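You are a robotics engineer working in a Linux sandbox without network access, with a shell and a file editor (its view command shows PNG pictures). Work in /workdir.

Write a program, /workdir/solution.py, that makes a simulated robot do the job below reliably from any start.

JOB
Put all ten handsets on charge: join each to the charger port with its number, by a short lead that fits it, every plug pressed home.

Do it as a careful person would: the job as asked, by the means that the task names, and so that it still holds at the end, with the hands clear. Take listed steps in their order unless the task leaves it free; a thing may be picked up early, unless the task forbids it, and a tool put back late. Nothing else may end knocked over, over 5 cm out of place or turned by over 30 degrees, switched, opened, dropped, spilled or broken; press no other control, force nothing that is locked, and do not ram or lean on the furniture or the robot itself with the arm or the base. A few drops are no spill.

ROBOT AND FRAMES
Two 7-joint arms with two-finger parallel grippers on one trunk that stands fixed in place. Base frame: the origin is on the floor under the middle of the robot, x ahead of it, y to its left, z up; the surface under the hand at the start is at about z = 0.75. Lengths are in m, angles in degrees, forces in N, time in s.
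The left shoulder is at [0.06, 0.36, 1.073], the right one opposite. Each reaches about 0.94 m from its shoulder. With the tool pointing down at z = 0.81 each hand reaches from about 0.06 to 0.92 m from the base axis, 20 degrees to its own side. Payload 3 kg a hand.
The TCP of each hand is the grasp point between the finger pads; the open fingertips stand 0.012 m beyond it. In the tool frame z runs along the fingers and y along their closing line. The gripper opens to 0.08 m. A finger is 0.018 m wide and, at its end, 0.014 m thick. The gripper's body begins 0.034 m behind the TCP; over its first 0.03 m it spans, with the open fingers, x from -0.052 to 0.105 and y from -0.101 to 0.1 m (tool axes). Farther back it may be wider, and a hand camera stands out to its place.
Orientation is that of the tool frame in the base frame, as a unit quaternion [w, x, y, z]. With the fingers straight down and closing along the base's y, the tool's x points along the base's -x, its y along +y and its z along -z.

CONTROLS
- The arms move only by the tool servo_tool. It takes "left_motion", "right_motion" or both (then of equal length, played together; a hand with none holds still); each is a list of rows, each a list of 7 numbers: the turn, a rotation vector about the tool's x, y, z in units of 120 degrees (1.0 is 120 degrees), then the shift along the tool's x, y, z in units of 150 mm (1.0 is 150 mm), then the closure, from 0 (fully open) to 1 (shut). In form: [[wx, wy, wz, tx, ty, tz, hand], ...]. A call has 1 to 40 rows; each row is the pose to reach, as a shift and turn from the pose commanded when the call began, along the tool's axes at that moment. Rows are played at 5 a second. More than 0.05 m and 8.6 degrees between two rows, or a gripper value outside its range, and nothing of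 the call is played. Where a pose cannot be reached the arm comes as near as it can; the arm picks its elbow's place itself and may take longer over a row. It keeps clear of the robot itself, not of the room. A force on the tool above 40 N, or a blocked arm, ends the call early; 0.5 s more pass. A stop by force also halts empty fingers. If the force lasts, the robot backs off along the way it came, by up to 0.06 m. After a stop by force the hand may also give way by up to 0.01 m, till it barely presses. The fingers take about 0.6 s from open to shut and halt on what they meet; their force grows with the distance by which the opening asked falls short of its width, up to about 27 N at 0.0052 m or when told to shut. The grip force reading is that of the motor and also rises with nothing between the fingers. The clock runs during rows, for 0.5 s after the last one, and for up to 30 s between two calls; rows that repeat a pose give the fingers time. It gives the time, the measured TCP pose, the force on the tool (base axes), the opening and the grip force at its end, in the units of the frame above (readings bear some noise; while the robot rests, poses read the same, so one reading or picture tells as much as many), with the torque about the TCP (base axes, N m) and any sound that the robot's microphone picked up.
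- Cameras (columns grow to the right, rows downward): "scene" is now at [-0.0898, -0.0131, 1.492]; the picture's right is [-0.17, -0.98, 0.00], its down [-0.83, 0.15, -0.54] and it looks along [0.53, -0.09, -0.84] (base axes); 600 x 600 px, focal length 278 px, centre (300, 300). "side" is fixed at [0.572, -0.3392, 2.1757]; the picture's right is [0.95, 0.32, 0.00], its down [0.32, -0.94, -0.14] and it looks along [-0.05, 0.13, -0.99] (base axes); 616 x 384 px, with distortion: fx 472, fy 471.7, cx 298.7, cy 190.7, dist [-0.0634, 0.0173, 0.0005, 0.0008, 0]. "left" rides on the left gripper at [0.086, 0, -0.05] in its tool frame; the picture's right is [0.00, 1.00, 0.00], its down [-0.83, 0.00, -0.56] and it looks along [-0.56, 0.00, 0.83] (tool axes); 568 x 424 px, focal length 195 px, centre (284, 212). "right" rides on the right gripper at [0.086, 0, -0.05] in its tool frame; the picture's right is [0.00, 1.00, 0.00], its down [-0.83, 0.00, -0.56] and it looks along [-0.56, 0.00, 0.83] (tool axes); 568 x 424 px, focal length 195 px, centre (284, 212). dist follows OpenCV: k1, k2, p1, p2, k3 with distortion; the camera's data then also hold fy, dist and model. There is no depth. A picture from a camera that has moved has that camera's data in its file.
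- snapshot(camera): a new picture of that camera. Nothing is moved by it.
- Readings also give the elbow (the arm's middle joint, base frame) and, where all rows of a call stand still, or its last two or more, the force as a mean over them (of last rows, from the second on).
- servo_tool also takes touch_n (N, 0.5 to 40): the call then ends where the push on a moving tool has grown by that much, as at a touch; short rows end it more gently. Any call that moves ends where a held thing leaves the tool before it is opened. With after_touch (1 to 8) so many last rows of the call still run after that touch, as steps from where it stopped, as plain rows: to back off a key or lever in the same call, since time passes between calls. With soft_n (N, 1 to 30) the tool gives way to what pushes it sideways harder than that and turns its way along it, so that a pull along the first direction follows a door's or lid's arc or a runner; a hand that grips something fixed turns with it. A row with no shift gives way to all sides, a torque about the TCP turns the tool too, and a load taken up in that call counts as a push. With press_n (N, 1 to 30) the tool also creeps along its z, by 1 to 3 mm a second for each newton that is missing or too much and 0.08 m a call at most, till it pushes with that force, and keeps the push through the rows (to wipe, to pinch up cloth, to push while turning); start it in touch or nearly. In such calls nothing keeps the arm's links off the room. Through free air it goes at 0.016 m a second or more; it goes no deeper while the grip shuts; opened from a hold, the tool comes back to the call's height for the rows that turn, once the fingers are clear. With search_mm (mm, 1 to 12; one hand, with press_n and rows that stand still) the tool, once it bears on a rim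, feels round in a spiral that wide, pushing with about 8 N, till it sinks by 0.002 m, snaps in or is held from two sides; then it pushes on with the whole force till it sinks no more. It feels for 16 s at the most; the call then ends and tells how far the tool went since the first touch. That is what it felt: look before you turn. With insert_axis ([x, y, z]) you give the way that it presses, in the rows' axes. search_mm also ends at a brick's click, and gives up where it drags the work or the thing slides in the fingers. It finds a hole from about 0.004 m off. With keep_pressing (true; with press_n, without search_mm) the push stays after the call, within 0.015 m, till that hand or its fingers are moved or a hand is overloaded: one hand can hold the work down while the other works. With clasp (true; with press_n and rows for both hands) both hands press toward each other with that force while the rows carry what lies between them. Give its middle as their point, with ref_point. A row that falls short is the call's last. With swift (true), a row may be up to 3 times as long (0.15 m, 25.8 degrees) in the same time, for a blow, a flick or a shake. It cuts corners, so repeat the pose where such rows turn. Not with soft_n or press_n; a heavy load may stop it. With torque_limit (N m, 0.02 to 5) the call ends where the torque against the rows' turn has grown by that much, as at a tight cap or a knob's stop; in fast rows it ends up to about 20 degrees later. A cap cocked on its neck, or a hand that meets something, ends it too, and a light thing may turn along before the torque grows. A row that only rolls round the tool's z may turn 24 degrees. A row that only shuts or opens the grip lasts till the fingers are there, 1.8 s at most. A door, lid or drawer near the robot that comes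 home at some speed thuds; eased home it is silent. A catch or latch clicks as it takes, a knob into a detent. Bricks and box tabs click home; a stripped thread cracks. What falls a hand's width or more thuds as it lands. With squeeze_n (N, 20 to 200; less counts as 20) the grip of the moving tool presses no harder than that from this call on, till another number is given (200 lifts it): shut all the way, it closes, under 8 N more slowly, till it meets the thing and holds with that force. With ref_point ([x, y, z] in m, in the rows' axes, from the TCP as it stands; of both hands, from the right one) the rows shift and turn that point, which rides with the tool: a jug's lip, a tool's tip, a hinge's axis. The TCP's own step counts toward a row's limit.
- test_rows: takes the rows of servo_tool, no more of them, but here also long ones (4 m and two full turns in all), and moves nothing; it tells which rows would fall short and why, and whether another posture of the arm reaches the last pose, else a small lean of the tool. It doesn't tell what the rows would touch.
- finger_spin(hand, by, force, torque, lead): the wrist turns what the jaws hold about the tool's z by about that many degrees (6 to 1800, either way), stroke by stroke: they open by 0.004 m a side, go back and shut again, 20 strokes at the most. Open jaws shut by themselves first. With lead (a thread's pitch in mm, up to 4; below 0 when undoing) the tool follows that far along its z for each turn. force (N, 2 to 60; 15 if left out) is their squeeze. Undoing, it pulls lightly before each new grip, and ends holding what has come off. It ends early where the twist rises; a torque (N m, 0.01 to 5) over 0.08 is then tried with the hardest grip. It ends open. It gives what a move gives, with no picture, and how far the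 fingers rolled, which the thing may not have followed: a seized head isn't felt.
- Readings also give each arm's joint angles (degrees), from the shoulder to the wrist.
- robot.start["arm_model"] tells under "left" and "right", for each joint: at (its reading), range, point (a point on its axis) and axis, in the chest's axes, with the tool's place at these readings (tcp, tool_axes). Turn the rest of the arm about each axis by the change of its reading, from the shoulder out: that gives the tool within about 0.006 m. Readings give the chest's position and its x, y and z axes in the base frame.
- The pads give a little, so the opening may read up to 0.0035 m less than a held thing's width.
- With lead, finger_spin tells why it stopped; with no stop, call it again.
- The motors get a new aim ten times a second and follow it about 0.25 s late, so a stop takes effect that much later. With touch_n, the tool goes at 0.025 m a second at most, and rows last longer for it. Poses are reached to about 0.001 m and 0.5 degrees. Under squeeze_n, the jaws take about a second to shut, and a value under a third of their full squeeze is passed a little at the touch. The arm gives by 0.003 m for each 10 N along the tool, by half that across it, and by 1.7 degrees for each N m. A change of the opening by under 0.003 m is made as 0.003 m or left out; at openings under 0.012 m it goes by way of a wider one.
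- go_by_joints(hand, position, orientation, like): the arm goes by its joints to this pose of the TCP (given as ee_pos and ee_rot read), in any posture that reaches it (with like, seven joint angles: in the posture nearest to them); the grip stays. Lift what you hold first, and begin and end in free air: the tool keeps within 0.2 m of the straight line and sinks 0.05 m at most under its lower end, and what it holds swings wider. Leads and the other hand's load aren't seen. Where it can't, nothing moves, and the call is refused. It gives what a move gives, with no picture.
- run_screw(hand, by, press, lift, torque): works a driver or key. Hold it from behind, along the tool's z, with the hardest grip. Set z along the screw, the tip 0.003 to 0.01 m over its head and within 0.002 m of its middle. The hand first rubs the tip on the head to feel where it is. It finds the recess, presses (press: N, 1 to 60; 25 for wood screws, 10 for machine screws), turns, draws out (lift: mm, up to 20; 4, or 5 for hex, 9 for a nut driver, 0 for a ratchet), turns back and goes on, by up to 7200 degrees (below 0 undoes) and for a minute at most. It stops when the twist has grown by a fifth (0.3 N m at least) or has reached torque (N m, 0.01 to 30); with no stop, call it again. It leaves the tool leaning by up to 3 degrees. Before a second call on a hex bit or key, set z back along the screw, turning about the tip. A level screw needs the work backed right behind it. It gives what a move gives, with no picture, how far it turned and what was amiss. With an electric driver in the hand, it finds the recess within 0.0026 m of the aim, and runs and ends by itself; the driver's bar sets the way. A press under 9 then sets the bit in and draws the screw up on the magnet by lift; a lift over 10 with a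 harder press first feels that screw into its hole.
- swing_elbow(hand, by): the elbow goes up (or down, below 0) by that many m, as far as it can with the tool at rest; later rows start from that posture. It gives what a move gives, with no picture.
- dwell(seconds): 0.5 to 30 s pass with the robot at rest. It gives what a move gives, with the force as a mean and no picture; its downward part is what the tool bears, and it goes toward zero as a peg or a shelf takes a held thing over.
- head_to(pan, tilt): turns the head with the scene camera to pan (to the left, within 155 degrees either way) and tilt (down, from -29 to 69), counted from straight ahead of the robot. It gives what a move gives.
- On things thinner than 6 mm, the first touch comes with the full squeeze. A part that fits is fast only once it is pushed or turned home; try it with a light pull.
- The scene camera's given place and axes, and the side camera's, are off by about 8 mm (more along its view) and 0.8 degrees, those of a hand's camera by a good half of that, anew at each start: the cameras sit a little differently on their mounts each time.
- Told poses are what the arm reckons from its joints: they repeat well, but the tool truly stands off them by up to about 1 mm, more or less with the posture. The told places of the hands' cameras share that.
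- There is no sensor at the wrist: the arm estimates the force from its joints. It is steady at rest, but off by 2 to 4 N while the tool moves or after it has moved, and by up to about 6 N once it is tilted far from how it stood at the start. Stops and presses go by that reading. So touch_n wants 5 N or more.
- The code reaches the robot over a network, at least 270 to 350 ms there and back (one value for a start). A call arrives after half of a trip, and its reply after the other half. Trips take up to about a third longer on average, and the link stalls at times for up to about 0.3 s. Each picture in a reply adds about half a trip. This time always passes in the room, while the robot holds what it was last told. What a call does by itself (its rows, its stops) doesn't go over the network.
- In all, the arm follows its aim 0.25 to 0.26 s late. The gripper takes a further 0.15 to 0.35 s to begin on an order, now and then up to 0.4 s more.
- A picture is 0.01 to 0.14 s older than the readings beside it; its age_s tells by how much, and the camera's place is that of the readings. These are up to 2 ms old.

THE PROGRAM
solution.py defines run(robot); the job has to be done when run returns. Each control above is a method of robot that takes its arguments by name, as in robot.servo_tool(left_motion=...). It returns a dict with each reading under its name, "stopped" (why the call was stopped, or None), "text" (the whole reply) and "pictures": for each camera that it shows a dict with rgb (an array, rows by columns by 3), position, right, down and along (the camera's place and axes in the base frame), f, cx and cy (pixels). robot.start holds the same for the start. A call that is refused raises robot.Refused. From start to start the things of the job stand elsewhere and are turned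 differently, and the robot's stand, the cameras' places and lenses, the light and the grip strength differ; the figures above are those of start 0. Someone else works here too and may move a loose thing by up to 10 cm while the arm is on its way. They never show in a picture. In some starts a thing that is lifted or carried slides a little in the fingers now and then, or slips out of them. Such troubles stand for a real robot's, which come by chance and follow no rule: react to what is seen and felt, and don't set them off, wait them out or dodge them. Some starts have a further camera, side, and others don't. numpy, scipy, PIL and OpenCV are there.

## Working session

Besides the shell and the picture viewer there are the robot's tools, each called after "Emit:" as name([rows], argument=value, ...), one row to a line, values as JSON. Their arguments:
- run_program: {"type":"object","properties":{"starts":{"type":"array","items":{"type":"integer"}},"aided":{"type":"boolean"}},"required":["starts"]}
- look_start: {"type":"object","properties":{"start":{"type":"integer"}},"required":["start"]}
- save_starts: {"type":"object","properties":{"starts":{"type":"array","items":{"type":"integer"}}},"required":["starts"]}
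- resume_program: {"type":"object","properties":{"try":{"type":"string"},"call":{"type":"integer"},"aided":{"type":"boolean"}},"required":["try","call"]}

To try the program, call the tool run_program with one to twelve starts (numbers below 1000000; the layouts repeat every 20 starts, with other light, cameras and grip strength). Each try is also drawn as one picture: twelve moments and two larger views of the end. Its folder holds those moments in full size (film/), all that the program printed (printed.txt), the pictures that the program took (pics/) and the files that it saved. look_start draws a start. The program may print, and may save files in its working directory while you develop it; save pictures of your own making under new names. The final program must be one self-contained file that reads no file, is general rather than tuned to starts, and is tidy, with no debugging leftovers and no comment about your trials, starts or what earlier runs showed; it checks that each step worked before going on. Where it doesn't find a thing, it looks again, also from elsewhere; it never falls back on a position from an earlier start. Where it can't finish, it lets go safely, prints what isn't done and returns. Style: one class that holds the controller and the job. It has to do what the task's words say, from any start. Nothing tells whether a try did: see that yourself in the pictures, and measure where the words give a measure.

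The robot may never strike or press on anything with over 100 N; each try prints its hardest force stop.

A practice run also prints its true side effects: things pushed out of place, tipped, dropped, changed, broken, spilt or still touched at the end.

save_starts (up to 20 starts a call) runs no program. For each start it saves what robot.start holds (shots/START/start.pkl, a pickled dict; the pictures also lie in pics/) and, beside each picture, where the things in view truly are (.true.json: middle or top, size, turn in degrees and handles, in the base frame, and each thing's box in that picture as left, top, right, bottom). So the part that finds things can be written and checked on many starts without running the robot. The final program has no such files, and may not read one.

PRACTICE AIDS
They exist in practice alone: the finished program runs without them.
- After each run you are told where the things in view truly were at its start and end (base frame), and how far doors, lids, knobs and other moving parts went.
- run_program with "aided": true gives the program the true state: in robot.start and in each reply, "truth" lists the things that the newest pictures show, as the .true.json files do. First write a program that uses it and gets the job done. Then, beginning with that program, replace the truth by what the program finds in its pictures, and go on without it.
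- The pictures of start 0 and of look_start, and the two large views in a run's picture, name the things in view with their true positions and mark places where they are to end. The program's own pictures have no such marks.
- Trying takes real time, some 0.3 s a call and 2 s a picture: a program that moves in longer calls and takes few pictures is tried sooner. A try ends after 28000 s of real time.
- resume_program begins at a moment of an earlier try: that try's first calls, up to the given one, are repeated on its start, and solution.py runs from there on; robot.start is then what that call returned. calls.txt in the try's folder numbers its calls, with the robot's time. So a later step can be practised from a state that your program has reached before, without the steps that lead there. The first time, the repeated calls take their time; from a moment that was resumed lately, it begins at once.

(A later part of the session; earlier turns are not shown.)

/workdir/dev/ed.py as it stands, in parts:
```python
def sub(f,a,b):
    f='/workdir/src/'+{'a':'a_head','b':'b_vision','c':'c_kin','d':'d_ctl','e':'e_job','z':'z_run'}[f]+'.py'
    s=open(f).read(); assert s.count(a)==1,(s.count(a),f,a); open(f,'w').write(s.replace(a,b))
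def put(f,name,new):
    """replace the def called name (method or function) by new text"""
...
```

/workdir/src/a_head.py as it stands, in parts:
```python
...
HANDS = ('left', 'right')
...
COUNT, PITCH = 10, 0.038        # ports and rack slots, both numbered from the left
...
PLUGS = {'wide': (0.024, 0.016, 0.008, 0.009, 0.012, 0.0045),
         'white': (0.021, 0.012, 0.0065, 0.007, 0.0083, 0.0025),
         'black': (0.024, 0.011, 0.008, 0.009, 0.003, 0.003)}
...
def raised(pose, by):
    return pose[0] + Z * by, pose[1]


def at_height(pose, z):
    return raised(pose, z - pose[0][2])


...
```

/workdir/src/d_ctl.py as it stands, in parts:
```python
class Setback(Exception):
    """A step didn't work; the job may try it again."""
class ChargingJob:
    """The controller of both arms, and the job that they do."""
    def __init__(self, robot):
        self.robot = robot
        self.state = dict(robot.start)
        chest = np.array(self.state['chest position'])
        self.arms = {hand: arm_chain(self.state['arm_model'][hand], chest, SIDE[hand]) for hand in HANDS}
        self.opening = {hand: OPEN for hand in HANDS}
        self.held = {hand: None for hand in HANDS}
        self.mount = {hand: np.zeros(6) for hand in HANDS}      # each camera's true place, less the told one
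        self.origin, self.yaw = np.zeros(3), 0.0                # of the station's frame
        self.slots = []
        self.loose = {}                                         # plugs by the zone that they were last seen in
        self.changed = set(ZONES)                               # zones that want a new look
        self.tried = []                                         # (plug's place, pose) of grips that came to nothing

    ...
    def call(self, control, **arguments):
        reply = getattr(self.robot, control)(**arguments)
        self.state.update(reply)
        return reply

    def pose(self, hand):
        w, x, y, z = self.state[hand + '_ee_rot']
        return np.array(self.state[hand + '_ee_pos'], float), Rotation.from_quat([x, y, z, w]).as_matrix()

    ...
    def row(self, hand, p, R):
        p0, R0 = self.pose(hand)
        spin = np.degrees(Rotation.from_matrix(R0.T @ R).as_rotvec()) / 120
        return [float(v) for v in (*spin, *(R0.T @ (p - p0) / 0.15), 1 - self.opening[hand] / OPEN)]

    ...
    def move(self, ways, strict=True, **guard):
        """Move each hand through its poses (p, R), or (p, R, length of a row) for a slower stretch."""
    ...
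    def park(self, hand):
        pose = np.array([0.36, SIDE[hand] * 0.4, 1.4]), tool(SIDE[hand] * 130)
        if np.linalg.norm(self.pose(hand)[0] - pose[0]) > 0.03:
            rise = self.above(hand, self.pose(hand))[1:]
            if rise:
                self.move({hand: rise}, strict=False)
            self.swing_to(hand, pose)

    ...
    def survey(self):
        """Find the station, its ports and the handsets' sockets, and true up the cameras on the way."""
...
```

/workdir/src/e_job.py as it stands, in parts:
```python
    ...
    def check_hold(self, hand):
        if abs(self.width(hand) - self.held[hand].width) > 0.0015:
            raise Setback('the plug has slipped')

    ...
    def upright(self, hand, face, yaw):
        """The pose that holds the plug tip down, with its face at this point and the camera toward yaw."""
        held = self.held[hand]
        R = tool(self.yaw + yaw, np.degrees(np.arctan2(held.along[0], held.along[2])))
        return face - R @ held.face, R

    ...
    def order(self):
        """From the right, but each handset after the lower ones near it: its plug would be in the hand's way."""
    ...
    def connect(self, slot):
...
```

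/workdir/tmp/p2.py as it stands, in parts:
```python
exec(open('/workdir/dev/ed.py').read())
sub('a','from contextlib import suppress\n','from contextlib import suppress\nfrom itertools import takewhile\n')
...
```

```bash
cd /workdir; sed -n 251,480p src/e_job.py; cat dev/j4.py dev/dbg.py dev/mk.sh dev/lg.sh dev/ed.py dev/off.py
```

```text
                        return plug
                else:
                    break
            self.loose, self.changed = {}, set(ZONES)
        raise Setback(f'no loose {colour} lead was found')

    # ------------------------------------------------------------ plugging in

    def plan_meeting(self, giver, options):
        """The giver's pose for the cheapest of the options (cost, place, heading and downward slope of its plug)."""
        held, taker, best = self.held[giver], OTHER[giver], (np.inf, None)
        for cost, point, yaw, slope in sorted(options, key=lambda option: option[0]):
            if cost >= best[0]:
                break
            R = tool(yaw, slope)
            pose = point - R @ held.face, R
            approach = taking_way(pose, held)
            for hand, near in ((taker, approach[-1][:2]), (taker, approach[0]), (giver, pose)):
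                cost += self.crowding(near) + 3 * self.strain(hand, near) if cost < best[0] else 0
            best = min(best, (cost, pose), key=lambda option: option[0])
        if best[1] is None:
            raise Setback('the hands have no room to meet')
        return best[1]

    def hand_over(self, giver):
        """Pass the plug to the other hand, whose fingers then lie along it."""
        taker, held = OTHER[giver], self.held[giver]
        self.check_hold(giver)
        waiting, *approach, last = taking_way(self.pose(giver), held)
        self.opening[taker] = PINCH
        self.swing_to(taker, self.within_reach(taker, at_height(waiting, max(waiting[0][2], HIGH))))
        self.move({taker: [waiting, *approach]})
        self.move({taker: [last]}, touch_n=10)
        self.check_hold(giver)
        width = self.grip(taker, 0)
        if not holds(held.kind, width) or held.kind == 'wide' and by_edges('wide', width):
            raise Setback('the plug was not taken over')
        (p, R), (q, S) = self.pose(giver), self.pose(taker)
        self.held[taker] = Thing(kind=held.kind, face=S.T @ (p + R @ held.face - q) * [1, 0, 1],
                                 along=unit(S.T @ R[:, 0] * [1, 0, 1]), width=width)
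        self.held[giver], self.tried = None, []
        self.grip(giver, PINCH)
        away = p + R @ [0.025, 0, -0.06], R
        self.move({giver: [(p + R @ [0.015, 0, -0.01], R, 0.015), away, raised(away, 0.08)]}, strict=False)
        self.check_hold(taker)
        self.park(giver)

    def upright(self, hand, face, yaw):
        """The pose that holds the plug tip down, with its face at this point and the camera toward yaw."""
        held = self.held[hand]
        R = tool(self.yaw + yaw, np.degrees(np.arctan2(held.along[0], held.along[2])))
        return face - R @ held.face, R

    def press(self, hand, **how):
        """Press the held plug straight down; whether it snapped home."""
        reply = self.call('servo_tool', **{hand + '_motion': [self.row(hand, *self.pose(hand))] * 10},
                          insert_axis=(-self.pose(hand)[1][2]).tolist(), **how)
        return 'snap' in reply['text']

    def press_home(self, hand, hole, yaw):
        """Feel the held plug into the hole under it and press it till it snaps. It may sit twisted in the fingers."""
        tip = PLUGS[self.held[hand].kind][3]
        for twist in (0, 10, -10):
            self.check_hold(hand)
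            seated = self.upright(hand, hole, yaw + twist)
            self.move({hand: [(*raised(seated, tip + 0.004), 0.006)]})
            if self.press(hand, press_n=16, search_mm=5):
                return
            if self.pose(hand)[0][2] < seated[0][2] + tip - 0.001 and self.press(hand, press_n=24, soft_n=5):
                return
            self.move({hand: [(*at_height(self.pose(hand), seated[0][2] + tip + 0.012), 0.005)]})
        raise Setback('the plug did not go home')

    def let_go(self, hand, back):
        """Open the fingers round a seated plug, draw them back from its cable by so much, and lift them away."""
        self.held[hand] = None
        self.grip(hand, 0.026)
        p, R = self.pose(hand)
        p = p - R[:, 0] * back
        self.move({hand: [(p - R[:, 2] * 0.003, R, 0.01), (p - R[:, 2] * 0.04, R, 0.012), (p - R[:, 2] * 0.14, R, 0.03)]})

    def seat_wide(self, slot, u=-0.09):
        """Let the left hand trail its lead along the bench, from u, and press the wide plug into the port."""
        start = self.upright('left', self.place(u, slot.v + 0.16, 1.03), 180)
        self.move({'left': route(self.arms['left'], self.pose('left'), [], start, 0.03)})
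        self.raise_elbow('left')
        self.move({'left': [(*self.upright('left', self.place(-0.04, slot.v + 0.01, 0.82), 180), 0.025),
                            (*self.upright('left', slot.port + Z * 0.02, 180), 0.015)]})
        self.press_home('left', slot.port, 180)
        slot.ends_in, slot.wide_grip = 1, (self.pose('left'), self.held['left'])
        self.let_go('left', 0)

    def plug_in_wide(self, slot):
        self.take_lead(slot.colour)
        options = [(abs(u + 0.1) / 0.03 + abs(y) / 0.05, self.place(u, 0, CARRY - 0.03) * [1, 0, 1] + Y * y, 270, 45)
                   for u, y in grid([-0.125, -0.1, -0.075], [-0.06, -0.03, 0, 0.03])]
        self.carry_to_front('right', self.plan_meeting('right', options))
        self.hand_over('right')
        self.seat_wide(slot)

    def lay_anew(self, slot, u):
        """Pull the wide plug out again and put it back, so that the lead's free end comes to lie elsewhere."""
        pose, held = slot.wide_grip
        self.opening['left'] = 0.026
        self.travel('left', (pose[0] - pose[1][:, 2] * 0.12, pose[1]))
        self.move({'left': [(pose[0] - pose[1][:, 2] * 0.045, pose[1], 0.025), (*raised(pose, 0.002), 0.005)]}, touch_n=14)
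        held.width = self.grip('left', 0)
        if not holds('wide', held.width) or by_edges('wide', held.width):
            slot.ends_in = int(held.width > 0.0004)
            self.let_go('left', 0)
            raise Setback('the wide plug was not caught')
        slot.ends_in, self.held['left'], self.tried = 0, held, []
        pose = self.pose('left')
        self.move({'left': [(*raised(pose, 0.02), 0.004), (pose[0] + self.place(-0.07, 0.02, 0.08) - self.origin, pose[1], 0.02),
                            (*self.upright('left', self.place(-0.08, slot.v + 0.08, CARRY), 180), 0.03)]})
        self.seat_wide(slot, u)

    def find_free_end(self, slot):
        """The small plug of the lead in this slot's port, where it lies ready to be picked up; else None."""
        for u, v in ((-0.12, 0.1), (-0.12, -0.03), (-0.1, 0.2)):
            self.travel('left', self.within_reach('left', camera_pose(self.place(u, slot.v + v, 1.03), 180, -20)))
            plugs = self.plugs_in(self.look('left'), (FRONT, slot.v - 0.25), (0.05, slot.v + 0.3),
                                  shapes_of([slot.colour], wide=False))
            known = [plug for plugs in self.loose.values() for plug in plugs]
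            plugs = [p for p in plugs if all(np.linalg.norm(p.middle - k.middle) > 0.006 for k in known)
                     and (p.face - slot.port) @ heading(p.yaw) > 0 and np.linalg.norm(p.face - slot.port) < 0.27]
            if plugs:
                misses = sum(np.linalg.norm(plugs[0].middle - middle) < 0.015 for middle, _ in self.tried)
                return plugs[0] if self.plan_pick('left', plugs[0], 0.9)[0] + 3 * misses < 6 else None
        return None

    def meetings_near(self, slot):
        """Where a lead that is held by its port may change hands, with slack and its cable in line."""
        options = []
        for u, v, z, yaw, slope in grid([-0.12, -0.09, -0.06], [0.07, 0.1], [0.88, 0.91, 0.94], [90, 105, 120, 135], [45, 60]):
            span = np.linalg.norm([u, v, z - PORT_Z - 0.032] - tool(yaw, slope)[:, 0] * 0.032)
            askew = abs(np.degrees(np.arctan2(v, u)) - yaw)
            if span < 0.185:
                options.append((span / 0.03 + askew / 40 + slope / 30, self.place(u, slot.v + v, z), self.yaw + yaw, slope))
        return options

    def plug_in_small(self, slot):
        plug = self.find_free_end(slot)
        for u in (-0.115, -0.065):
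            if plug is None:
                self.lay_anew(slot, u)
                plug = self.find_free_end(slot)
        if plug is None:
            raise Setback('the free end does not come to lie within reach')
        self.pick('left', plug, 0.9)
        start = raised(self.pose('left'), 0.04)
        meeting = self.plan_meeting('left', self.meetings_near(slot))
        self.move({'left': [(*start, 0.015)] + route(self.arms['left'], start, [], meeting, 0.03)})
        self.hand_over('left')
        yaw = 270 if slot.colour == 'white' and by_edges('white', self.held['right'].width) else 180
        over = self.upright('right', self.place(-0.02, slot.v + 0.03, 0.945), max(yaw, 240))
        end = self.upright('right', np.r_[slot.socket[:2], 0.935], yaw)
        arm = self.arms['right']
        self.move({'right': route(arm, self.pose('right'), [], over, 0.03) + route(arm, over, [], end, 0.03)})
        self.press_home('right', slot.socket, yaw)
        slot.ends_in = 2
        self.let_go('right', 0.016)

    # ------------------------------------------------------------ the job

    def set_down(self, hand, slot):
        """Lay what the hand holds on the bench in front of the charger."""
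        held, arm = self.held[hand], self.arms[hand]
        point, yaw = ((self.place(-0.125, slot.v + 0.15, TABLE + 0.012), 110) if slot.ends_in
                      else (self.place(STRIP, 0.04, TABLE + 0.012), 250))
        passed_on = held and held.along[2] > 0.5
        end = (self.upright(hand, point, 250 if slot.ends_in else 180) if passed_on
               else raised(pinch_pose(point, self.yaw + yaw, 0), 0.004))
        top = raised(end, 0.05) if slot.ends_in else (self.place(-0.1, 0.24, CARRY - 0.03), end[1])
        if passed_on or slot.ends_in:
            start = raised(self.pose(hand), 0.03)
            u, v, z = self.local(start[0])
            via = [self.place(-0.07, v + 0.04, max(z, 0.9))] if u > -0.04 else []
            self.move({hand: [(*start, 0.01)] + route(arm, start, via, top, 0.025)}, strict=False)
        else:
            self.carry_to_front(hand, top)
        self.move({hand: [(*raised(end, 0.02), 0.03)]}, strict=False)
        self.move({hand: [(*end, 0.005)]}, touch_n=10)

    def recover(self, slot):
        """After a setback: put down what is held, and take both hands out of the way."""
        for hand in sorted(HANDS, key=lambda hand: self.held[hand] is not None):
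            with suppress(Setback):
                if self.opening[hand] == 0 and self.width(hand) > 0.001 and self.pose(hand)[0][2] > TABLE + 0.03:
                    if self.held[hand] or not self.held[OTHER[hand]]:
                        self.set_down(hand, slot)
            self.held[hand] = None
            with suppress(Setback):
                self.grip(hand, 0.026)
                p, R = self.pose(hand)
                if p[2] < 1.3:
                    self.move({hand: [(p - R[:, 2] * 0.09, R, 0.02)]}, strict=False)
            with suppress(Setback):
                self.park(hand)
        self.changed = set(ZONES)

    def order(self):
        """From the right, but each handset after the lower ones near it: its plug would be in the hand's way."""
        waiting, order = self.slots[::-1], []
        while waiting:
            order.append(next(slot for slot in waiting if not any(
                abs(other.number - slot.number) <= 2 and other.socket[2] < slot.socket[2] - 0.01 for other in waiting)))
            waiting = [slot for slot in waiting if slot is not order[-1]]
        return order

    def connect(self, slot):
        for _ in range(6):
            try:
                if slot.ends_in == 0:
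                    self.plug_in_wide(slot)
                if slot.ends_in == 1:
                    self.plug_in_small(slot)
                return
            except Setback as setback:
                print(f'handset {slot.number}: {setback}')
                self.recover(slot)

STATE = None
def verdict(j):
    """truth of standing plugs seen in the newest pictures"""
    T = [t for t in j.truth if 'plug' in t['name'] and t['centre'][2] > 0.775]
    out = []
    for t in sorted(T, key=lambda t: (-round(j.local(np.array(t['centre']))[1] / PITCH - .5), t['centre'][2])):
        u, v, z = j.local(np.array(t['centre']))
        out.append('%d%s:%d/%s' % (round(5.5 - v / PITCH), t['name'][0], round(z * 1000), t.get('tilt')))
    return ' '.join(out)
import builtins
def quiet(*a, **k):
    if not (a and str(a[0]).startswith('handset')): builtins.print(*a, **k)
def run(robot):
    j = Dbg(robot)
    globals()['print'] = quiet
    try:
        if STATE:
            import base64, zlib
            vars(j).update(pickle.loads(zlib.decompress(base64.b64decode(STATE))))
        else:
            j.survey()
            j.log(j.origin, j.yaw, j.mount, [(s.colour, j.local(s.socket)) for s in j.slots])
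        fails = 0
        for slot in j.order():
            if slot.ends_in == 2: continue
            j.connect(slot)
            j.peek('right'); j.log('< VERDICT', verdict(j))
            fails += slot.ends_in < 2
            if fails > 1: break
        for hand in HANDS: j.park(hand)
        j.peek('scene'); j.log('< VERDICT', verdict(j))
        j.log('END')
        print([s.ends_in for s in j.slots], round(j.state['t']))
    except Exception:
        traceback.print_exc(limit=-2)
        j.peek('left', 'right', 'scene')


import pickle, time, functools, traceback
def brief(a):
    if isinstance(a, Thing):
        if hasattr(a, 'score'): return '<%s %s%s %.2f (%.4f,%.4f) %d c%d>' % (a.colour[0], a.kind, ' edge' * a.on_edge, a.score, *a.face[:2], a.yaw, len(a.cable))
        if hasattr(a, 'number'): return '<slot %d>' % a.number
        if hasattr(a, 'along'): return '<held %s face %s w %.4f>' % (a.kind, np.round(a.face, 4), a.width)
        return '<>'
    if isinstance(a, (list, tuple)): return '[' + ' '.join(map(brief, a)) + ']'
    if isinstance(a, np.ndarray):
        if a.shape == (3, 3): return 'R(yaw %d z %s)' % (np.degrees(np.arctan2(a[1, 0], a[0, 0])), np.round(a[:, 2], 2))
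        return str(np.round(a, 4))
    if isinstance(a, float): return '%.3f' % a
    return '' if callable(a) else str(a)
class Dbg(ChargingJob):
    TRACED = 'survey scan look_closely pick fetch take_lead choose_plug hand_over press_home plug_in_wide find_free_end plug_in_small recover lay_anew seat_wide set_down inspect'.split()
    def __init__(s, robot):
        s.logf = open('log.txt', 'w'); s.n = 0; s.t0 = time.time(); s.stack = []; s.truth = []
        super().__init__(robot)
        for name in s.TRACED:
            if hasattr(s, name): setattr(s, name, s.traced(name, getattr(s, name)))
    def traced(s, name, f):
        def g(*a, **k):
            if name in ('plug_in_wide', 'plug_in_small'): s.save()
            s.log('>' * (len(s.stack) + 1), name, brief(a)); s.stack.append(name)
            try: r = f(*a, **k)
            except Setback as e:
                if not hasattr(e, 'seen'): e.seen = 1; s.log('!!! SETBACK in', name, e)
                raise
            finally: s.stack.pop()
            if r is not None or name in ('pick', 'hand_over'): s.log('<' * (len(s.stack) + 1), name, brief(r), brief(list(s.held.values())))
            return r
        return g
    def save(s):
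        light = lambda p: Thing(**{**vars(p), 'plan': None})
        d = {k: getattr(s, k) for k in ('opening', 'held', 'mount', 'origin', 'yaw', 'slots')}
        d['loose'] = {z: [light(p) for p in P] for z, P in s.loose.items()}; d['arms'] = s.arms
        pickle.dump(d, open('s%04d.pkl' % s.n, 'wb'))
    def log(s, *a):
        with np.printoptions(precision=4, suppress=True, linewidth=200):
            print(*a, file=s.logf, flush=True)
    def call(s, control, **kw):
        r = super().call(control, **kw); s.n += 1
        hs = [h for h in HANDS if h + '_motion' in kw or kw.get('hand') == h]
        txt = r.get('text', '')
        extra = [l.replace('tool went since the first touch','') for l in txt.split('\n') if 'heard' in l or 'first touch' in l or 'search' in l or 'short' in l[:60] or 'reach' in l[:80]]
        s.log('#%d t=%.1f r=%d %s' % (s.n, s.state['t'], time.time() - s.t0, control[:5]),
              *['%s=%s' % (k[:5], len(v) if 'motion' in k else v) for k, v in kw.items() if k not in ('position', 'orientation', 'like', 'insert_axis')],
              *['| p=%s w=%.4f F=%s q=%s' % (s.state[h + '_ee_pos'], s.width(h), s.state[h + '_force'], np.round(s.state[h + '_joint angles']).astype(int).tolist()) for h in hs],
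              'STOP ' + r['stopped'].replace('stopped in row','').replace('; the commanded pose is now the measured one','').replace('it sank and bears again, or is held from two sides','sank') if r.get('stopped') else '', *extra)
        if r.get('truth'): s.truth = r['truth']
        return r
    PEEK = False
    def move(s, ways, **k):
        super().move(ways, **k)
        if s.PEEK and any(0.001 < s.width(h) < 0.02 for h in HANDS) and not all(len(w) == 1 and np.allclose(w[0][0], s.pose(h)[0], atol=0.002) and s.opening[h] == 0 and not s.held[h] for h, w in ways.items()) and s.stack[-1] in s.PEEK:
            s.peek('scene', *[h for h in HANDS if s.pose(h)[0][2] < 1.2])
    def press_home(s, hand, hole, yaw):
        s.peek(hand); return super().press_home(hand, hole, yaw)
    def peek(s, *cams):
        for c in cams:
            r = s.call('snapshot', camera=c)
            T = [t for t in r.get('truth') or [] if t['centre'][2] > 0.758 and 'plug' in t['name'] and s.PEEK]
            if T: s.log('    TRUTH', *['%s %s y%s t%s;' % (t['name'][:7], t['centre'], t.get('yaw'), t.get('tilt')) for t in T])
    def look(s, hand):
        v = super().look(hand)
        pickle.dump(dict(vars(v), rgb=None, clear=int(v.clear[:, 100].sum()), tag=s.stack[-1] if s.stack else '', mount=s.mount[hand], origin=s.origin, yaw=s.yaw, truth=s.truth), open('v%04d.pkl' % s.n, 'wb'))
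        return v
#!/bin/bash
# usage: dev/mk.sh dev/experiment.py [runs/X/sNNNN.pkl]  -> solution.py
cd /workdir; cat src/[a-y]_*.py dev/dbg.py $1 > solution.py
if [ -n "$2" ]; then python3 - "$2" <<'P'
import sys,base64,zlib
s=open('solution.py').read()
open('solution.py','w').write(s.replace('STATE = None','STATE = %r'%base64.b64encode(zlib.compress(open(sys.argv[1],'rb').read())).decode()))
P
fi
python3 -m py_compile solution.py
#!/bin/bash
# short log: dev/lg.sh rundir  (events only)
python3 - "$@" <<'P'
import sys,re
n=0;w=int(sys.argv[2]) if len(sys.argv)>2 else 130;out=[]
for l in open(f'/workdir/runs/{sys.argv[1]}/log.txt'):
    l=l0=l.rstrip()
    if l.startswith('#'):
        n=int(l.split()[0][1:])
        if 'press=' in l:
            m=re.search(r'p=\[[^,]*, [^,]*, ([^\]]*)\]',l); out[-1]+=' [z%s %s]'%(m.group(1),'snap' if 'snap' in l else 'NO')
        elif 'STOP' in l or 'heard' in l: out.append('   #%d %s'%(n,re.sub(r' q=\[[^\]]*\]','',l.split('|',1)[-1])[:w]))
        continue
    l=re.sub(r'(\d\.\d\d\d)\d',r'\1',l.replace(' [None None]','').replace(' 1.090]','').replace(' 0.900]',''))
    if re.match(r'>+ (plug_in_wide|fetch|pick|lay_anew|set_down|restage|drag)|!',l):
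        l=re.sub(r'^>+ ','',l).replace('plug_in_','').replace('SETBACK in ','')
        out.append('%d %s'%(n,l[:w]))
    elif re.match(r'<+ (pick|hand_over)',l): out[-1]+=' w'+re.findall(r' w ([\d.]+)',l0)[0][3:]
print('\n'.join(out))
P
def sub(f,a,b):
    f='/workdir/src/'+{'a':'a_head','b':'b_vision','c':'c_kin','d':'d_ctl','e':'e_job','z':'z_run'}[f]+'.py'
    s=open(f).read(); assert s.count(a)==1,(s.count(a),f,a); open(f,'w').write(s.replace(a,b))
def put(f,name,new):
    """replace the def called name (method or function) by new text"""
    import re
    f='/workdir/src/'+{'a':'a_head','b':'b_vision','c':'c_kin','d':'d_ctl','e':'e_job','z':'z_run'}[f]+'.py'
    s=open(f).read(); m=re.search(r'^( *)def %s\('%name,s,re.M); assert m,name
    ind=m.group(1); n=re.search(r'^ {0,%d}\S'%len(ind),s[m.end():].split('\n',1)[1],re.M)
    start=m.start(); base=m.end()+s[m.end():].index('\n')+1
    end=base+n.start() if n else len(s)
    gap=('\n' if ind else '\n\n') if n else ''
    open(f,'w').write(s[:start]+(new.strip('\n')+'\n'+gap if new.strip() else '')+s[end:])
import pickle,glob,json,time,sys,os,copy,traceback
exec(''.join(open(f).read() for f in sorted(glob.glob('/workdir/src/[a-y]_*.py')))+open('/workdir/dev/dbg.py').read())
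np.set_printoptions(precision=4,suppress=True,linewidth=170)
def rundir(d):
    d=str(d); g=glob.glob(f'/workdir/runs/{d}') or sorted(glob.glob(f'/workdir/runs/{d.zfill(3)}_*')); return g[0]
def draw(plan,plugs,z=1.0):
    im=plan.rgb.copy(); im[~plan.seen]//=2; im=cv2.resize(im,None,fx=z,fy=z,interpolation=cv2.INTER_CUBIC)
    for p in plugs:
        L,w,t,tip=PLUGS[p.kind][:4]; h=(t if p.on_edge else w)/2+0.002
        o=np.array([[0,h],[tip+0.002,0],[0,-h],[-L,-h],[-L,h]])
        q=((placed(np.array([[*p.face[:2],p.yaw]]),o)[0]-plan.low)/plan.step+0.5)[:,::-1]*z-0.5
        col=(255,0,0) if p.kind=='wide' else (0,0,255)
        cv2.polylines(im,[np.round(q*8).astype(np.int32)],True,col,1,cv2.LINE_AA,3)
        for c in p.cable: cv2.circle(im,tuple(int(v) for v in (c[:2]-plan.low)[::-1]/plan.step*z),1,(0,200,0),-1)
        cv2.putText(im,'%d%s'%(p.score*100,'e' if p.on_edge else ''),tuple(int(v) for v in q[3]+[6,0]),0,0.4,col,1)
    return im
def pics(d):
    """call number -> picture file"""
    d=rundir(d); G=sorted(glob.glob(d+'/pics/*.png'),key=lambda g:int(os.path.basename(g).split('_')[0]))
    N=[int(l.split()[0][1:]) for l in open(d+'/log.txt') if l.startswith('#') and ' snaps ' in l]
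    return dict(zip(N,G[len(G)-len(N):]))
def views(d,tag=None,hand=None,n=None):
    out=[]; P=pics(d); d=rundir(d)
    for f in sorted(glob.glob(d+'/v*.pkl')):
        k=int(f[-8:-4])
        if n is not None and k not in np.atleast_1d(n): continue
        v=Thing(**pickle.load(open(f,'rb'))); v.n=k; v.run=d
        if (tag and v.tag not in tag.split()) or (hand and v.hand!=hand): continue
        v.file=P[k]; v.rgb=cv2.imread(v.file)[...,::-1].copy(); c=np.zeros(v.rgb.shape[:2],np.uint8); c[2:v.clear+2,2:-2]=1; v.clear=c
        out.append(v)
    return out
def job(v=None,start=0):
    j=ChargingJob(Thing(start=pickle.load(open(f'/workdir/shots/{start}/start.pkl','rb'))))
    if v is not None: j.origin,j.yaw=v.origin,v.yaw
    return j
def tile(ims,cols,out='/workdir/tmp/m.png',z=1):
    h=max(i.shape[0] for i in ims);w=max(i.shape[1] for i in ims); W=np.zeros((h*-(-len(ims)//cols),w*cols,3),np.uint8)
    for k,i in enumerate(ims): W[k//cols*h:k//cols*h+i.shape[0],k%cols*w:k%cols*w+i.shape[1]]=i
    cv2.imwrite(out,cv2.resize(W[...,::-1],None,fx=z,fy=z,interpolation=cv2.INTER_AREA if z<1 else cv2.INTER_CUBIC))
def show(d,ns,cols=3,z=1,out='/workdir/tmp/m.png'):
    P=pics(d); ims=[]
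    for n in (ns if not isinstance(ns,tuple) else [k for k in P if ns[0]<=k<=ns[1]]):
        im=cv2.imread(P[n])[...,::-1].copy()
        if im.shape[0]==600: im=cv2.resize(im[130:400,110:472],(568,424),interpolation=cv2.INTER_CUBIC)
        cv2.putText(im,'%d %s'%(n,P[n].split('_')[-1][:-4]),(4,16),0,0.55,(255,255,0),2); ims.append(im)
    tile(ims,cols,out,z)
```

```bash
cd /workdir; grep -h "heard" runs/01[89]*/log.txt runs/02*/log.txt | sed -E 's/.*(heard.*)/\1/' | sed -E 's/[0-9.]+/N/g' | sort | uniq -c | sort -rn | head -20; grep -h "heard" runs/01[89]*/log.txt | grep -v press= | cut -c1-260 | head -20
```

```text
     75 heard: snap
      5 heard: thud
      2 heard: pop
      1 heard: thud, thud, thud, thud
      1 heard: thud, thud, thud
#338 t=810.8 r=1121 servo left_=19 | p=[0.3487, -0.1694, 1.1132] w=0.0070 F=[-0.1, 1.7, 0.0] q=[8, 7, 61, 110, -28, 62, 81]  heard: pop
#824 t=1978.9 r=2524 go_by hand=left | p=[0.36, 0.4, 1.4001] w=0.0262 F=[1.2, -1.0, 1.8] q=[-5, -34, -1, 101, -1, 113, -57]  heard: thud, thud, thud, thud
#458 t=1125.9 r=1467 servo left_=19 | p=[0.2976, 0.0262, 0.7862] w=0.0075 F=[-1.5, 1.1, -0.3] q=[16, 20, 30, 150, -39, 15, 12]  heard: pop
#530 t=1285.9 r=1634 servo right=1 | p=[0.3507, -0.0107, 1.076] w=0.0260 F=[-1.5, 1.7, -1.2] q=[-74, 55, 112, 155, -42, 26, -11]  heard: thud
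#531 t=1289.5 r=1641 servo right=5 | p=[0.348, -0.0077, 1.0906] w=0.0260 F=[-1.1, 0.6, -0.7] q=[-73, 56, 115, 154, -41, 28, -10] STOP  3 (right hand): the arm was blocked (forearm on something outside) heard: thud
#554 t=1344.4 r=1703 servo right=34 | p=[0.3643, -0.4341, 0.9128] w=0.0000 F=[-1.4, 1.2, -0.7] q=[-25, -15, 1, 160, 29, 54, 35] STOP  7 (right hand): the held thing left the tool heard: thud
#608 t=1474.5 r=1902 servo right=1 | p=[0.3316, -0.0705, 1.1012] w=0.0262 F=[-3.0, 0.0, -0.1] q=[-85, 54, 131, 151, -32, 55, -25]  heard: thud
#629 t=1530.2 r=1960 servo left_=12 | p=[0.3256, 0.1188, 1.0028] w=0.0000 F=[2.3, 1.1, 1.9] q=[50, -29, -8, 158, -5, 51, -49] STOP  3 (left hand): the held thing left the tool heard: thud
```

```bash
cd /workdir; cat > tmp/p3.py <<'EOF'
exec(open('/workdir/dev/ed.py').read())
sub('d',"""        self.state.update(reply)
        return reply
""","""        self.state.update(reply)
        self.snaps += sum('snap' in line for line in reply['text'].splitlines() if line.startswith('heard'))
        return reply
""")
sub('d',"""        self.slots = []
""","""        self.slots = []
        self.snaps = 0                                          # how many were heard so far
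""")
put('e','press','''
    def press(self, hand, **how):
        """Press the held plug straight down."""
        self.call('servo_tool', **{hand + '_motion': [self.row(hand, *self.pose(hand))] * 10},
                  insert_axis=(-self.pose(hand)[1][2]).tolist(), **how)
''')
put('e','press_home','''
    def press_home(self, hand, hole, yaw):
        """Feel the held plug into the hole under it and press it till it snaps. It may sit twisted in the fingers."""
        tip, snaps = PLUGS[self.held[hand].kind][3], self.snaps
        for twist in (0, 10, -10):
            self.check_hold(hand)
            seated = self.upright(hand, hole, yaw + twist)
            self.move({hand: [(*raised(seated, tip + 0.004), 0.006)]})
            self.press(hand, press_n=16, search_mm=5)
            if self.snaps == snaps and self.pose(hand)[0][2] < seated[0][2] + tip - 0.001:
                self.press(hand, press_n=24, soft_n=5)
            if self.snaps > snaps:
                return
            self.move({hand: [(*at_height(self.pose(hand), seated[0][2] + tip + 0.012), 0.005)]})
        raise Setback('the plug did not go home')
''')
EOF
python3 - <<'EOF'
import pickle,glob
import re
# what does a reply's text look like?
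print(open(glob.glob('/workdir/runs/019_start*/calls.txt')[0]).read()[:600])
EOF
grep -h "snap" runs/019_start3/log.txt | grep -v " snaps " | head -3 | cut -c1-400
```

```text
1 2.6 s servo_tool
2 2.9 s snapshot
3 3.4 s snapshot
4 6.3 s servo_tool
5 6.6 s snapshot
6 10.1 s go_by_joints
7 11.3 s servo_tool
8 12.7 s servo_tool
9 13.1 s snapshot
10 15.9 s servo_tool
11 16.2 s snapshot
12 20.1 s servo_tool
13 20.5 s snapshot
14 23.5 s servo_tool
15 23.9 s snapshot
16 25.8 s servo_tool
17 28.4 s go_by_joints
18 32.7 s servo_tool
19 34.1 s servo_tool
20 34.5 s snapshot
21 36.4 s servo_tool
22 36.7 s snapshot
23 39.9 s servo_tool
24 40.3 s snapshot
25 43.5 s servo_tool
26 43.9 s snapshot
27 48.4 s servo_tool
28 49.5 s swing_elbow
29 51.7 s servo_tool
30 52.1 s snapshot
31 
#84 t=196.2 r=179 servo left_=10 press=16 searc=5 | p=[0.4271, -0.2865, 0.8028] w=0.0075 F=[-1.4, 1.7, 2.0] q=[41, 57, 30, 81, -58, 51, 97] STOP  10 (left hand): sank the left : [-0.0012, -0.0001, -0.0083] heard: snap
#108 t=254.1 r=249 servo right=10 press=16 searc=5 | p=[0.5072, -0.2867, 0.8962] w=0.0105 F=[-0.7, 0.2, 0.1] q=[-18, 2, 27, 146, -1, 32, 10] STOP  10 (right hand): sank the right : [-0.0001, -0.0002, -0.0062] heard: snap
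#145 t=346.3 r=385 servo left_=10 press=16 searc=5 | p=[0.4264, -0.3244, 0.8001] w=0.0075 F=[0.5, 1.2, 2.6] q=[50, 62, 23, 69, -51, 53, 93] STOP  10 (left hand): sank the left : [-0.0017, -0.0001, -0.0088] heard: snap
```

```bash
cd /workdir; python3 tmp/p3.py; cat >> src/e_job.py <<'EOF'

    def work(self):
        for _ in range(3):
            try:
                self.survey()
                break
            except Setback as setback:
                print(f'survey: {setback}')
        for _ in range(2):
            for slot in self.order():
                if slot.ends_in < 2:
                    self.connect(slot)
        for hand in HANDS:
            with suppress(Setback):
                self.park(hand)
        done = [slot.number for slot in self.slots if slot.ends_in == 2]
        missing = [number for number in range(1, COUNT + 1) if number not in done]
        print(f'Not on charge: handsets {missing}.' if missing else 'All handsets are on charge.')
EOF
cat > src/z_run.py <<'EOF'


def run(robot):
    ChargingJob(robot).work()
EOF
python3 - <<'EOF'
s=open('/workdir/dev/j4.py').read()
s=s.replace("            if fails > 1: break\n","            if fails > 0: break\n")
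open('/workdir/dev/j4.py','w').write(s)
EOF
dev/mk.sh dev/j4.py
```

```text
(no output)
```

Emit:
run_program(starts=[1,2,4,13], aided=true)

```text
start 1: the program ran to its end; ended at 1665 s after 659 calls; force stops 0; side effects: none; picture: runs/022_start1/film.png
truly, at the start (base frame, m): short white lead middle [0.577, 0.189, 0.753]; wide white plug middle [0.587, 0.1, 0.754], turned -139.0 degrees; narrow white plug middle [0.626, 0.114, 0.753], turned -115.0 degrees; short black lead middle [0.304, -0.416, 0.755]; wide black plug middle [0.291, -0.324, 0.754], turned 75.0 degrees; round-pin black plug middle [0.332, -0.335, 0.754], turned -113.0 degrees; short white lead middle [0.553, 0.194, 0.754]; wide white plug middle [0.492, 0.127, 0.754], turned -133.0 degrees; narrow white plug middle [0.527, 0.111, 0.754], turned -121.0 degrees; short white lead middle [0.256, 0.25, 0.752]; wide white plug middle [0.276, 0.163, 0.754], turned -64.0 degrees; narrow white plug middle [0.314, 0.182, 0.753], turned 148.0 degrees; short black lead middle [0.65, -0.512, 0.752]; wide black plug middle [0.629, -0.424, 0.754], turned 90.0 degrees; round-pin black plug middle [0.671, -0.424, 0.754], turned -105.0 degrees; short white lead middle [0.506, -0.582, 0.752]
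truly, at the end (base frame, m): short white lead middle [0.577, 0.189, 0.753]; wide white plug middle [0.587, 0.1, 0.754], turned -77.0 degrees; narrow white plug middle [0.626, 0.114, 0.753], turned 143.0 degrees; short black lead middle [0.464, -0.309, 0.871]; wide black plug middle [0.433, -0.286, 0.79], turned -89.0 degrees; short white lead middle [0.553, 0.194, 0.754]; wide white plug middle [0.492, 0.127, 0.754], turned -121.0 degrees; narrow white plug middle [0.527, 0.111, 0.754], turned -121.0 degrees; short white lead middle [0.258, 0.248, 0.752]; wide white plug middle [0.275, 0.162, 0.754], turned -84.0 degrees; narrow white plug middle [0.311, 0.174, 0.753], turned 135.0 degrees; short black lead middle [0.454, -0.21, 0.847]; wide black plug middle [0.433, -0.21, 0.79], turned 91.0 degrees; round-pin black plug middle [0.508, -0.21, 0.884], turned -89.0 degrees; short white lead middle [0.497, -0.319, 0.893]; wide white plug middle [0.432, -0.324, 0.79], turned -90.0 degrees
[0, 0, 0, 0, 0, 0, 2, 0, 2, 2] 1663

start 2: the program ran to its end; ended at 2533 s after 1043 calls; force stops 0; side effects: none; picture: runs/022_start2/film.png
truly, at the start (base frame, m): short white lead middle [0.672, 0.269, 0.752]; wide white plug middle [0.676, 0.179, 0.754], turned -73.0 degrees; narrow white plug middle [0.717, 0.191, 0.753], turned 109.0 degrees; short black lead middle [0.332, -0.504, 0.752]; wide black plug middle [0.315, -0.415, 0.754], turned 88.0 degrees; round-pin black plug middle [0.357, -0.417, 0.754], turned -107.0 degrees; short white lead middle [0.537, 0.278, 0.752]; wide white plug middle [0.516, 0.191, 0.754], turned -89.0 degrees; narrow white plug middle [0.558, 0.191, 0.753], turned 93.0 degrees; short white lead middle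 [0.335, 0.163, 0.752]; wide white plug middle [0.331, 0.071, 0.754], turned -82.0 degrees; narrow white plug middle [0.373, 0.084, 0.753], turned 99.0 degrees; short black lead middle [0.665, -0.471, 0.753]; wide black plug middle [0.674, -0.384, 0.754], turned 32.0 degrees; round-pin black plug middle [0.711, -0.391, 0.754], turned -43.0 degrees; short white lead middle [0.614, -0.462, 0.753]
truly, at the end (base frame, m): short white lead middle [0.672, 0.269, 0.752]; wide white plug middle [0.676, 0.179, 0.754], turned -73.0 degrees; narrow white plug middle [0.717, 0.191, 0.753], turned 109.0 degrees; short black lead middle [0.518, -0.268, 0.88]; wide black plug middle [0.482, -0.236, 0.789], turned -90.0 degrees; round-pin black plug middle [0.558, -0.236, 0.883], turned -179.0 degrees; short white lead middle [0.509, 0.279, 0.752]; wide white plug middle [0.464, 0.207, 0.754], turned -129.0 degrees; narrow white plug middle [0.476, 0.197, 0.753], turned 34.0 degrees; short white lead middle [0.511, -0.239, 0.884]; wide white plug middle [0.482, -0.274, 0.79], turned -91.0 degrees; narrow white plug middle [0.558, -0.274, 0.914], turned 87.0 degrees; short black lead middle [0.422, 0.046, 0.771]; wide black plug middle [0.482, 0.03, 0.789], turned -89.0 degrees; round-pin black plug middle [0.41, 0.114, 0.755], turned 3.0 degrees; short white lead middle [0.301, -0.414, 0.751]
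[0, 1, 0, 0, 2, 2, 2, 2, 2, 2] 2532

start 4: the program ran to its end; ended at 1747 s after 702 calls; force stops 0; side effects: none; picture: runs/022_start4/film.png
truly, at the start (base frame, m): short white lead middle [0.648, 0.159, 0.752]; wide white plug middle [0.627, 0.072, 0.754], turned -90.0 degrees; narrow white plug middle [0.669, 0.072, 0.753], turned 93.0 degrees; short black lead middle [0.333, -0.407, 0.752]; wide black plug middle [0.287, -0.329, 0.754], turned 107.0 degrees; round-pin black plug middle [0.327, -0.317, 0.754], turned -75.0 degrees; short white lead middle [0.469, 0.213, 0.752]; wide white plug middle [0.458, 0.124, 0.754], turned -84.0 degrees; narrow white plug middle [0.5, 0.129, 0.753], turned 99.0 degrees; short white lead middle [0.27, 0.164, 0.752]; wide white plug middle [0.289, 0.077, 0.754], turned -64.0 degrees; narrow white plug middle [0.327, 0.095, 0.753], turned 119.0 degrees; short black lead middle [0.626, -0.52, 0.753]; wide black plug middle [0.615, -0.429, 0.754], turned 84.0 degrees; round-pin black plug middle [0.657, -0.436, 0.754], turned -16.0 degrees; short white lead middle [0.59, -0.52, 0.753]
truly, at the end (base frame, m): short white lead middle [0.648, 0.159, 0.752]; wide white plug middle [0.627, 0.072, 0.754], turned -96.0 degrees; narrow white plug middle [0.669, 0.072, 0.753], turned 88.0 degrees; short black lead middle [0.452, -0.317, 0.886]; wide black plug middle [0.432, -0.286, 0.789], turned 90.0 degrees; round-pin black plug middle [0.507, -0.286, 0.884], turned -89.0 degrees; short white lead middle [0.468, 0.213, 0.752]; wide white plug middle [0.458, 0.124, 0.754], turned -83.0 degrees; narrow white plug middle [0.498, 0.13, 0.753], turned 107.0 degrees; short white lead middle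 [0.282, 0.14, 0.752]; wide white plug middle [0.287, 0.05, 0.754], turned -80.0 degrees; narrow white plug middle [0.339, 0.068, 0.754], turned 115.0 degrees; short black lead middle [0.66, 0.163, 0.765]; wide black plug middle [0.662, 0.146, 0.756], turned -7.0 degrees; round-pin black plug middle [0.609, 0.094, 0.754], turned 172.0 degrees; short white lead middle [0.443, -0.266, 0.9]
[0, 0, 0, 0, 0, 0, 2, 2, 2, 2] 1746

start 13: the program ran to its end; ended at 661 s after 284 calls; force stops 0; side effects: cs lead5 is still touched; picture: runs/022_start13/film.png
truly, at the start (base frame, m): short white lead middle [0.769, 0.152, 0.752]; wide white plug middle [0.724, 0.076, 0.754], turned -113.0 degrees; narrow white plug middle [0.764, 0.062, 0.753], turned 69.0 degrees; short black lead middle [0.454, -0.532, 0.753]; wide black plug middle [0.393, -0.465, 0.755], turned 121.0 degrees; round-pin black plug middle [0.429, -0.446, 0.754], turned -27.0 degrees; short white lead middle [0.599, 0.205, 0.752]; wide white plug middle [0.584, 0.117, 0.754], turned -86.0 degrees; narrow white plug middle [0.626, 0.12, 0.753], turned 97.0 degrees; short white lead middle [0.366, 0.065, 0.752]; wide white plug middle [0.387, -0.022, 0.754], turned -63.0 degrees; narrow white plug middle [0.424, -0.003, 0.753], turned 122.0 degrees; short black lead middle [0.688, -0.632, 0.753]; wide black plug middle [0.668, -0.543, 0.754], turned 88.0 degrees; round-pin black plug middle [0.71, -0.544, 0.754], turned -6.0 degrees; short white lead middle [0.674, -0.564, 0.752]
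truly, at the end (base frame, m): short white lead middle [0.769, 0.152, 0.752]; wide white plug middle [0.724, 0.076, 0.754], turned -113.0 degrees; narrow white plug middle [0.764, 0.062, 0.753], turned 69.0 degrees; short black lead middle [0.543, -0.357, 0.891]; wide black plug middle [0.532, -0.336, 0.79], turned 90.0 degrees; short white lead middle [0.599, 0.205, 0.752]; wide white plug middle [0.584, 0.117, 0.754], turned -86.0 degrees; narrow white plug middle [0.626, 0.12, 0.753], turned 97.0 degrees; short white lead middle [0.366, -0.126, 0.754]; wide white plug middle [0.415, -0.189, 0.754], turned -73.0 degrees; narrow white plug middle [0.405, -0.001, 0.753], turned -175.0 degrees; short black lead middle [0.598, -0.607, 0.753]; wide black plug middle [0.489, -0.544, 0.755], turned 137.0 degrees; round-pin black plug middle [0.704, -0.54, 0.754], turned -77.0 degrees; short white lead middle [0.323, 0.404, 1.335]; wide white plug middle [0.368, 0.382, 1.368], turned 8.0 degrees
[0, 0, 0, 0, 0, 0, 0, 0, 2, 0] 660
```

```bash
cd /workdir; for s in 1 13; do echo == $s; dev/lg.sh 022_start$s 110; done
```

```text
== 1
26 wide [<slot 9>]
35 fetch [<b wide 0.78 (0.293,-0.316) 76 c45>]
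56 pick [right <b wide 0.75 (0.303,-0.056) 249 c24> w154 w074 [z0.8015 snap]
81 pick [left <b black 0.89 (0.309,-0.153) 105 c27> w074 w070 [z0.9002 snap]
104 wide [<slot 10>]
111 fetch [<w wide 0.79 (0.284,-0.391) 57 c10>]
129 pick [right <w wide 0.79 (0.308,-0.057) 283 c45> w154 w074 [z0.8063 NO] [z0.801 snap]
   #157  p=[0.3596, -0.316, 1.0606] w=0.0262 F=[0.3, -0.2, 0.6]  heard: thud, thud
162 lay_anew [<slot 10> -0.115]
   #167  p=[0.3476, -0.2432, 1.1119] w=0.0074 F=[0.0, 1.6, -1.1]  heard: pop [z0.8056 NO] [z0.8052 NO] [z0.8062 NO] [z0.8057 NO]
178 !!! press_home the plug has slipped
179 set_down [left <slot 10>]
   #182  p=[0.3111, -0.1142, 0.7945] w=0.0067 F=[-0.4, 1.6, 0.8] STOP  5 (left hand): the force on the tool changed by
182 !!! set_down stopped in row 5 (left hand): the force on the tool changed by as much as was asked; the commande
186 wide [<slot 10>]
196 pick [right <w wide 0.90 (0.479,-0.484) 91 c45> w150
   #203  p=[0.326, -0.1906, 1.0743] w=0.0150 F=[0.6, 0.2, -3.4] STOP  31 (right hand): the arm was blocked
203 !!! wide stopped in row 31 (right hand): the arm was blocked; the commanded pose is now the measured one
204 set_down [right <slot 10>]
211 wide [<slot 10>]
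215 pick [right <w wide 0.78 (0.317,-0.113) 243 c18> w154
   #224  p=[0.3523, -0.0049, 1.0852] w=0.0317 F=[0.9, 0.7, 2.7]  heard: thud w074 [z0.8081 snap]
240 pick [left <w white 0.90 (0.298,-0.174) 98 c44> w109 w112 [z0.9273 snap]
263 wide [<slot 7>]
270 fetch [<b wide 0.74 (0.629,-0.414) 89 c45>]
290 fetch [<b wide 0.86 (0.605,0.028) 246 c45>]
311 fetch [<b wide 0.69 (0.487,-0.445) 50 c45>]
334 pick [right <b wide 0.72 (0.307,0.027) 267 c45> w154 w074 [z0.8046 snap]
360 pick [left <b black edge 0.83 (0.333,-0.134) 111 c40> w070 w070 [z0.8986 snap]
382 wide [<slot 8>]
385 fetch [<w wide 0.77 (0.394,-0.068) 310 c23>]
397 fetch [<w wide 0.82 (0.386,-0.080) 45 c45>]
416 pick [right <w wide 0.80 (0.306,-0.011) 269 c23> w154 w074 [z0.804 snap]
442 pick [left <w white 0.91 (0.311,-0.125) 72 c45> w112 w112 [z0.917 NO] [z0.9165 NO] [z0.9263 NO] [z0.9141 NO] [z0.9271 NO] [z0.9266 NO]
471 !!! press_home the plug did not go home
472 set_down [right <slot 8>]
489 lay_anew [<slot 8> -0.115]
   #494  p=[0.3487, -0.1682, 1.1121] w=0.0070 F=[-0.1, 1.2, 0.9]  heard: pop [z0.8068 snap]
510 lay_anew [<slot 8> -0.065]
   #515  p=[0.3476, -0.1706, 1.1127] w=0.0070 F=[-0.7, 0.7, 1.3]  heard: pop [z0.8109 NO] [z0.8129 NO] [z0.8114 NO]
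527 !!! press_home the plug did not go home
528 set_down [left <slot 8>]
535 wide [<slot 8>]
539 pick [right <w wide 0.80 (0.319,-0.116) 12 c4> w154 w074 [z0.802 NO] [z0.8016 NO] [z0.8078 NO] [z0.8075 NO] [z0.8076 NO] [z0.8068 NO]
570 !!! press_home the plug did not go home
571 set_down [left <slot 8>]
578 wide [<slot 8>]
582 fetch [<w wide 0.74 (0.299,-0.115) 356 c4>]
601 fetch [<w white 0.75 (0.307,-0.031) 306 c5>]
620 pick [right <w wide 0.77 (0.311,-0.080) 308 c4>
626 !!! pick the plug does not lie squarely in the fingers
631 wide [<slot 8>]
635 pick [right <w wide 0.74 (0.310,-0.079) 311 c4>
638 !!! look_closely the plug is not where it was seen
643 wide [<slot 8>]
647 fetch [<w white edge 0.70 (0.286,-0.040) 189 c27>]
652 !!! look_closely the plug is not where it was seen
== 13
27 wide [<slot 9>]
36 fetch [<b wide 0.82 (0.386,-0.457) 120 c45>]
51 fetch [<b wide 0.75 (0.385,-0.288) 119 c24>]
71 pick [right <b wide 0.86 (0.404,-0.136) 254 c26> w153 w071 [z0.8029 snap]
96 pick [left <b black edge 0.81 (0.433,-0.264) 105 c32> w071 w071 [z0.8949 snap]
118 wide [<slot 10>]
124 fetch [<w wide 0.76 (0.348,-0.334) 99 c45>]
147 pick [right <w wide 0.83 (0.391,-0.032) 297 c16> w150 w071
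164 !!! seat_wide the left hand fell short of its aim
165 set_down [left <slot 10>]
172 wide [<slot 10>]
176 pick [right <w wide 0.87 (0.398,-0.138) 253 c45>
179 !!! pick the plug cannot be reached as it lies
184 wide [<slot 10>]
188 pick [right <w wide 0.88 (0.398,-0.138) 252 c45>
191 !!! pick the plug cannot be reached as it lies
196 wide [<slot 10>]
200 pick [right <w wide 0.87 (0.398,-0.138) 253 c45>
203 !!! pick the plug cannot be reached as it lies
208 wide [<slot 10>]
215 pick [right <w wide 0.87 (0.398,-0.138) 252 c45>
218 !!! pick the plug cannot be reached as it lies
223 wide [<slot 10>]
230 fetch [<w wide 0.86 (0.665,-0.463) 82 c45>]
256 pick [right <w wide 0.88 (0.399,0.072) 236 c45> w153 w071
274 !!! seat_wide the left hand fell short of its aim
275 set_down [left <slot 10>]
```

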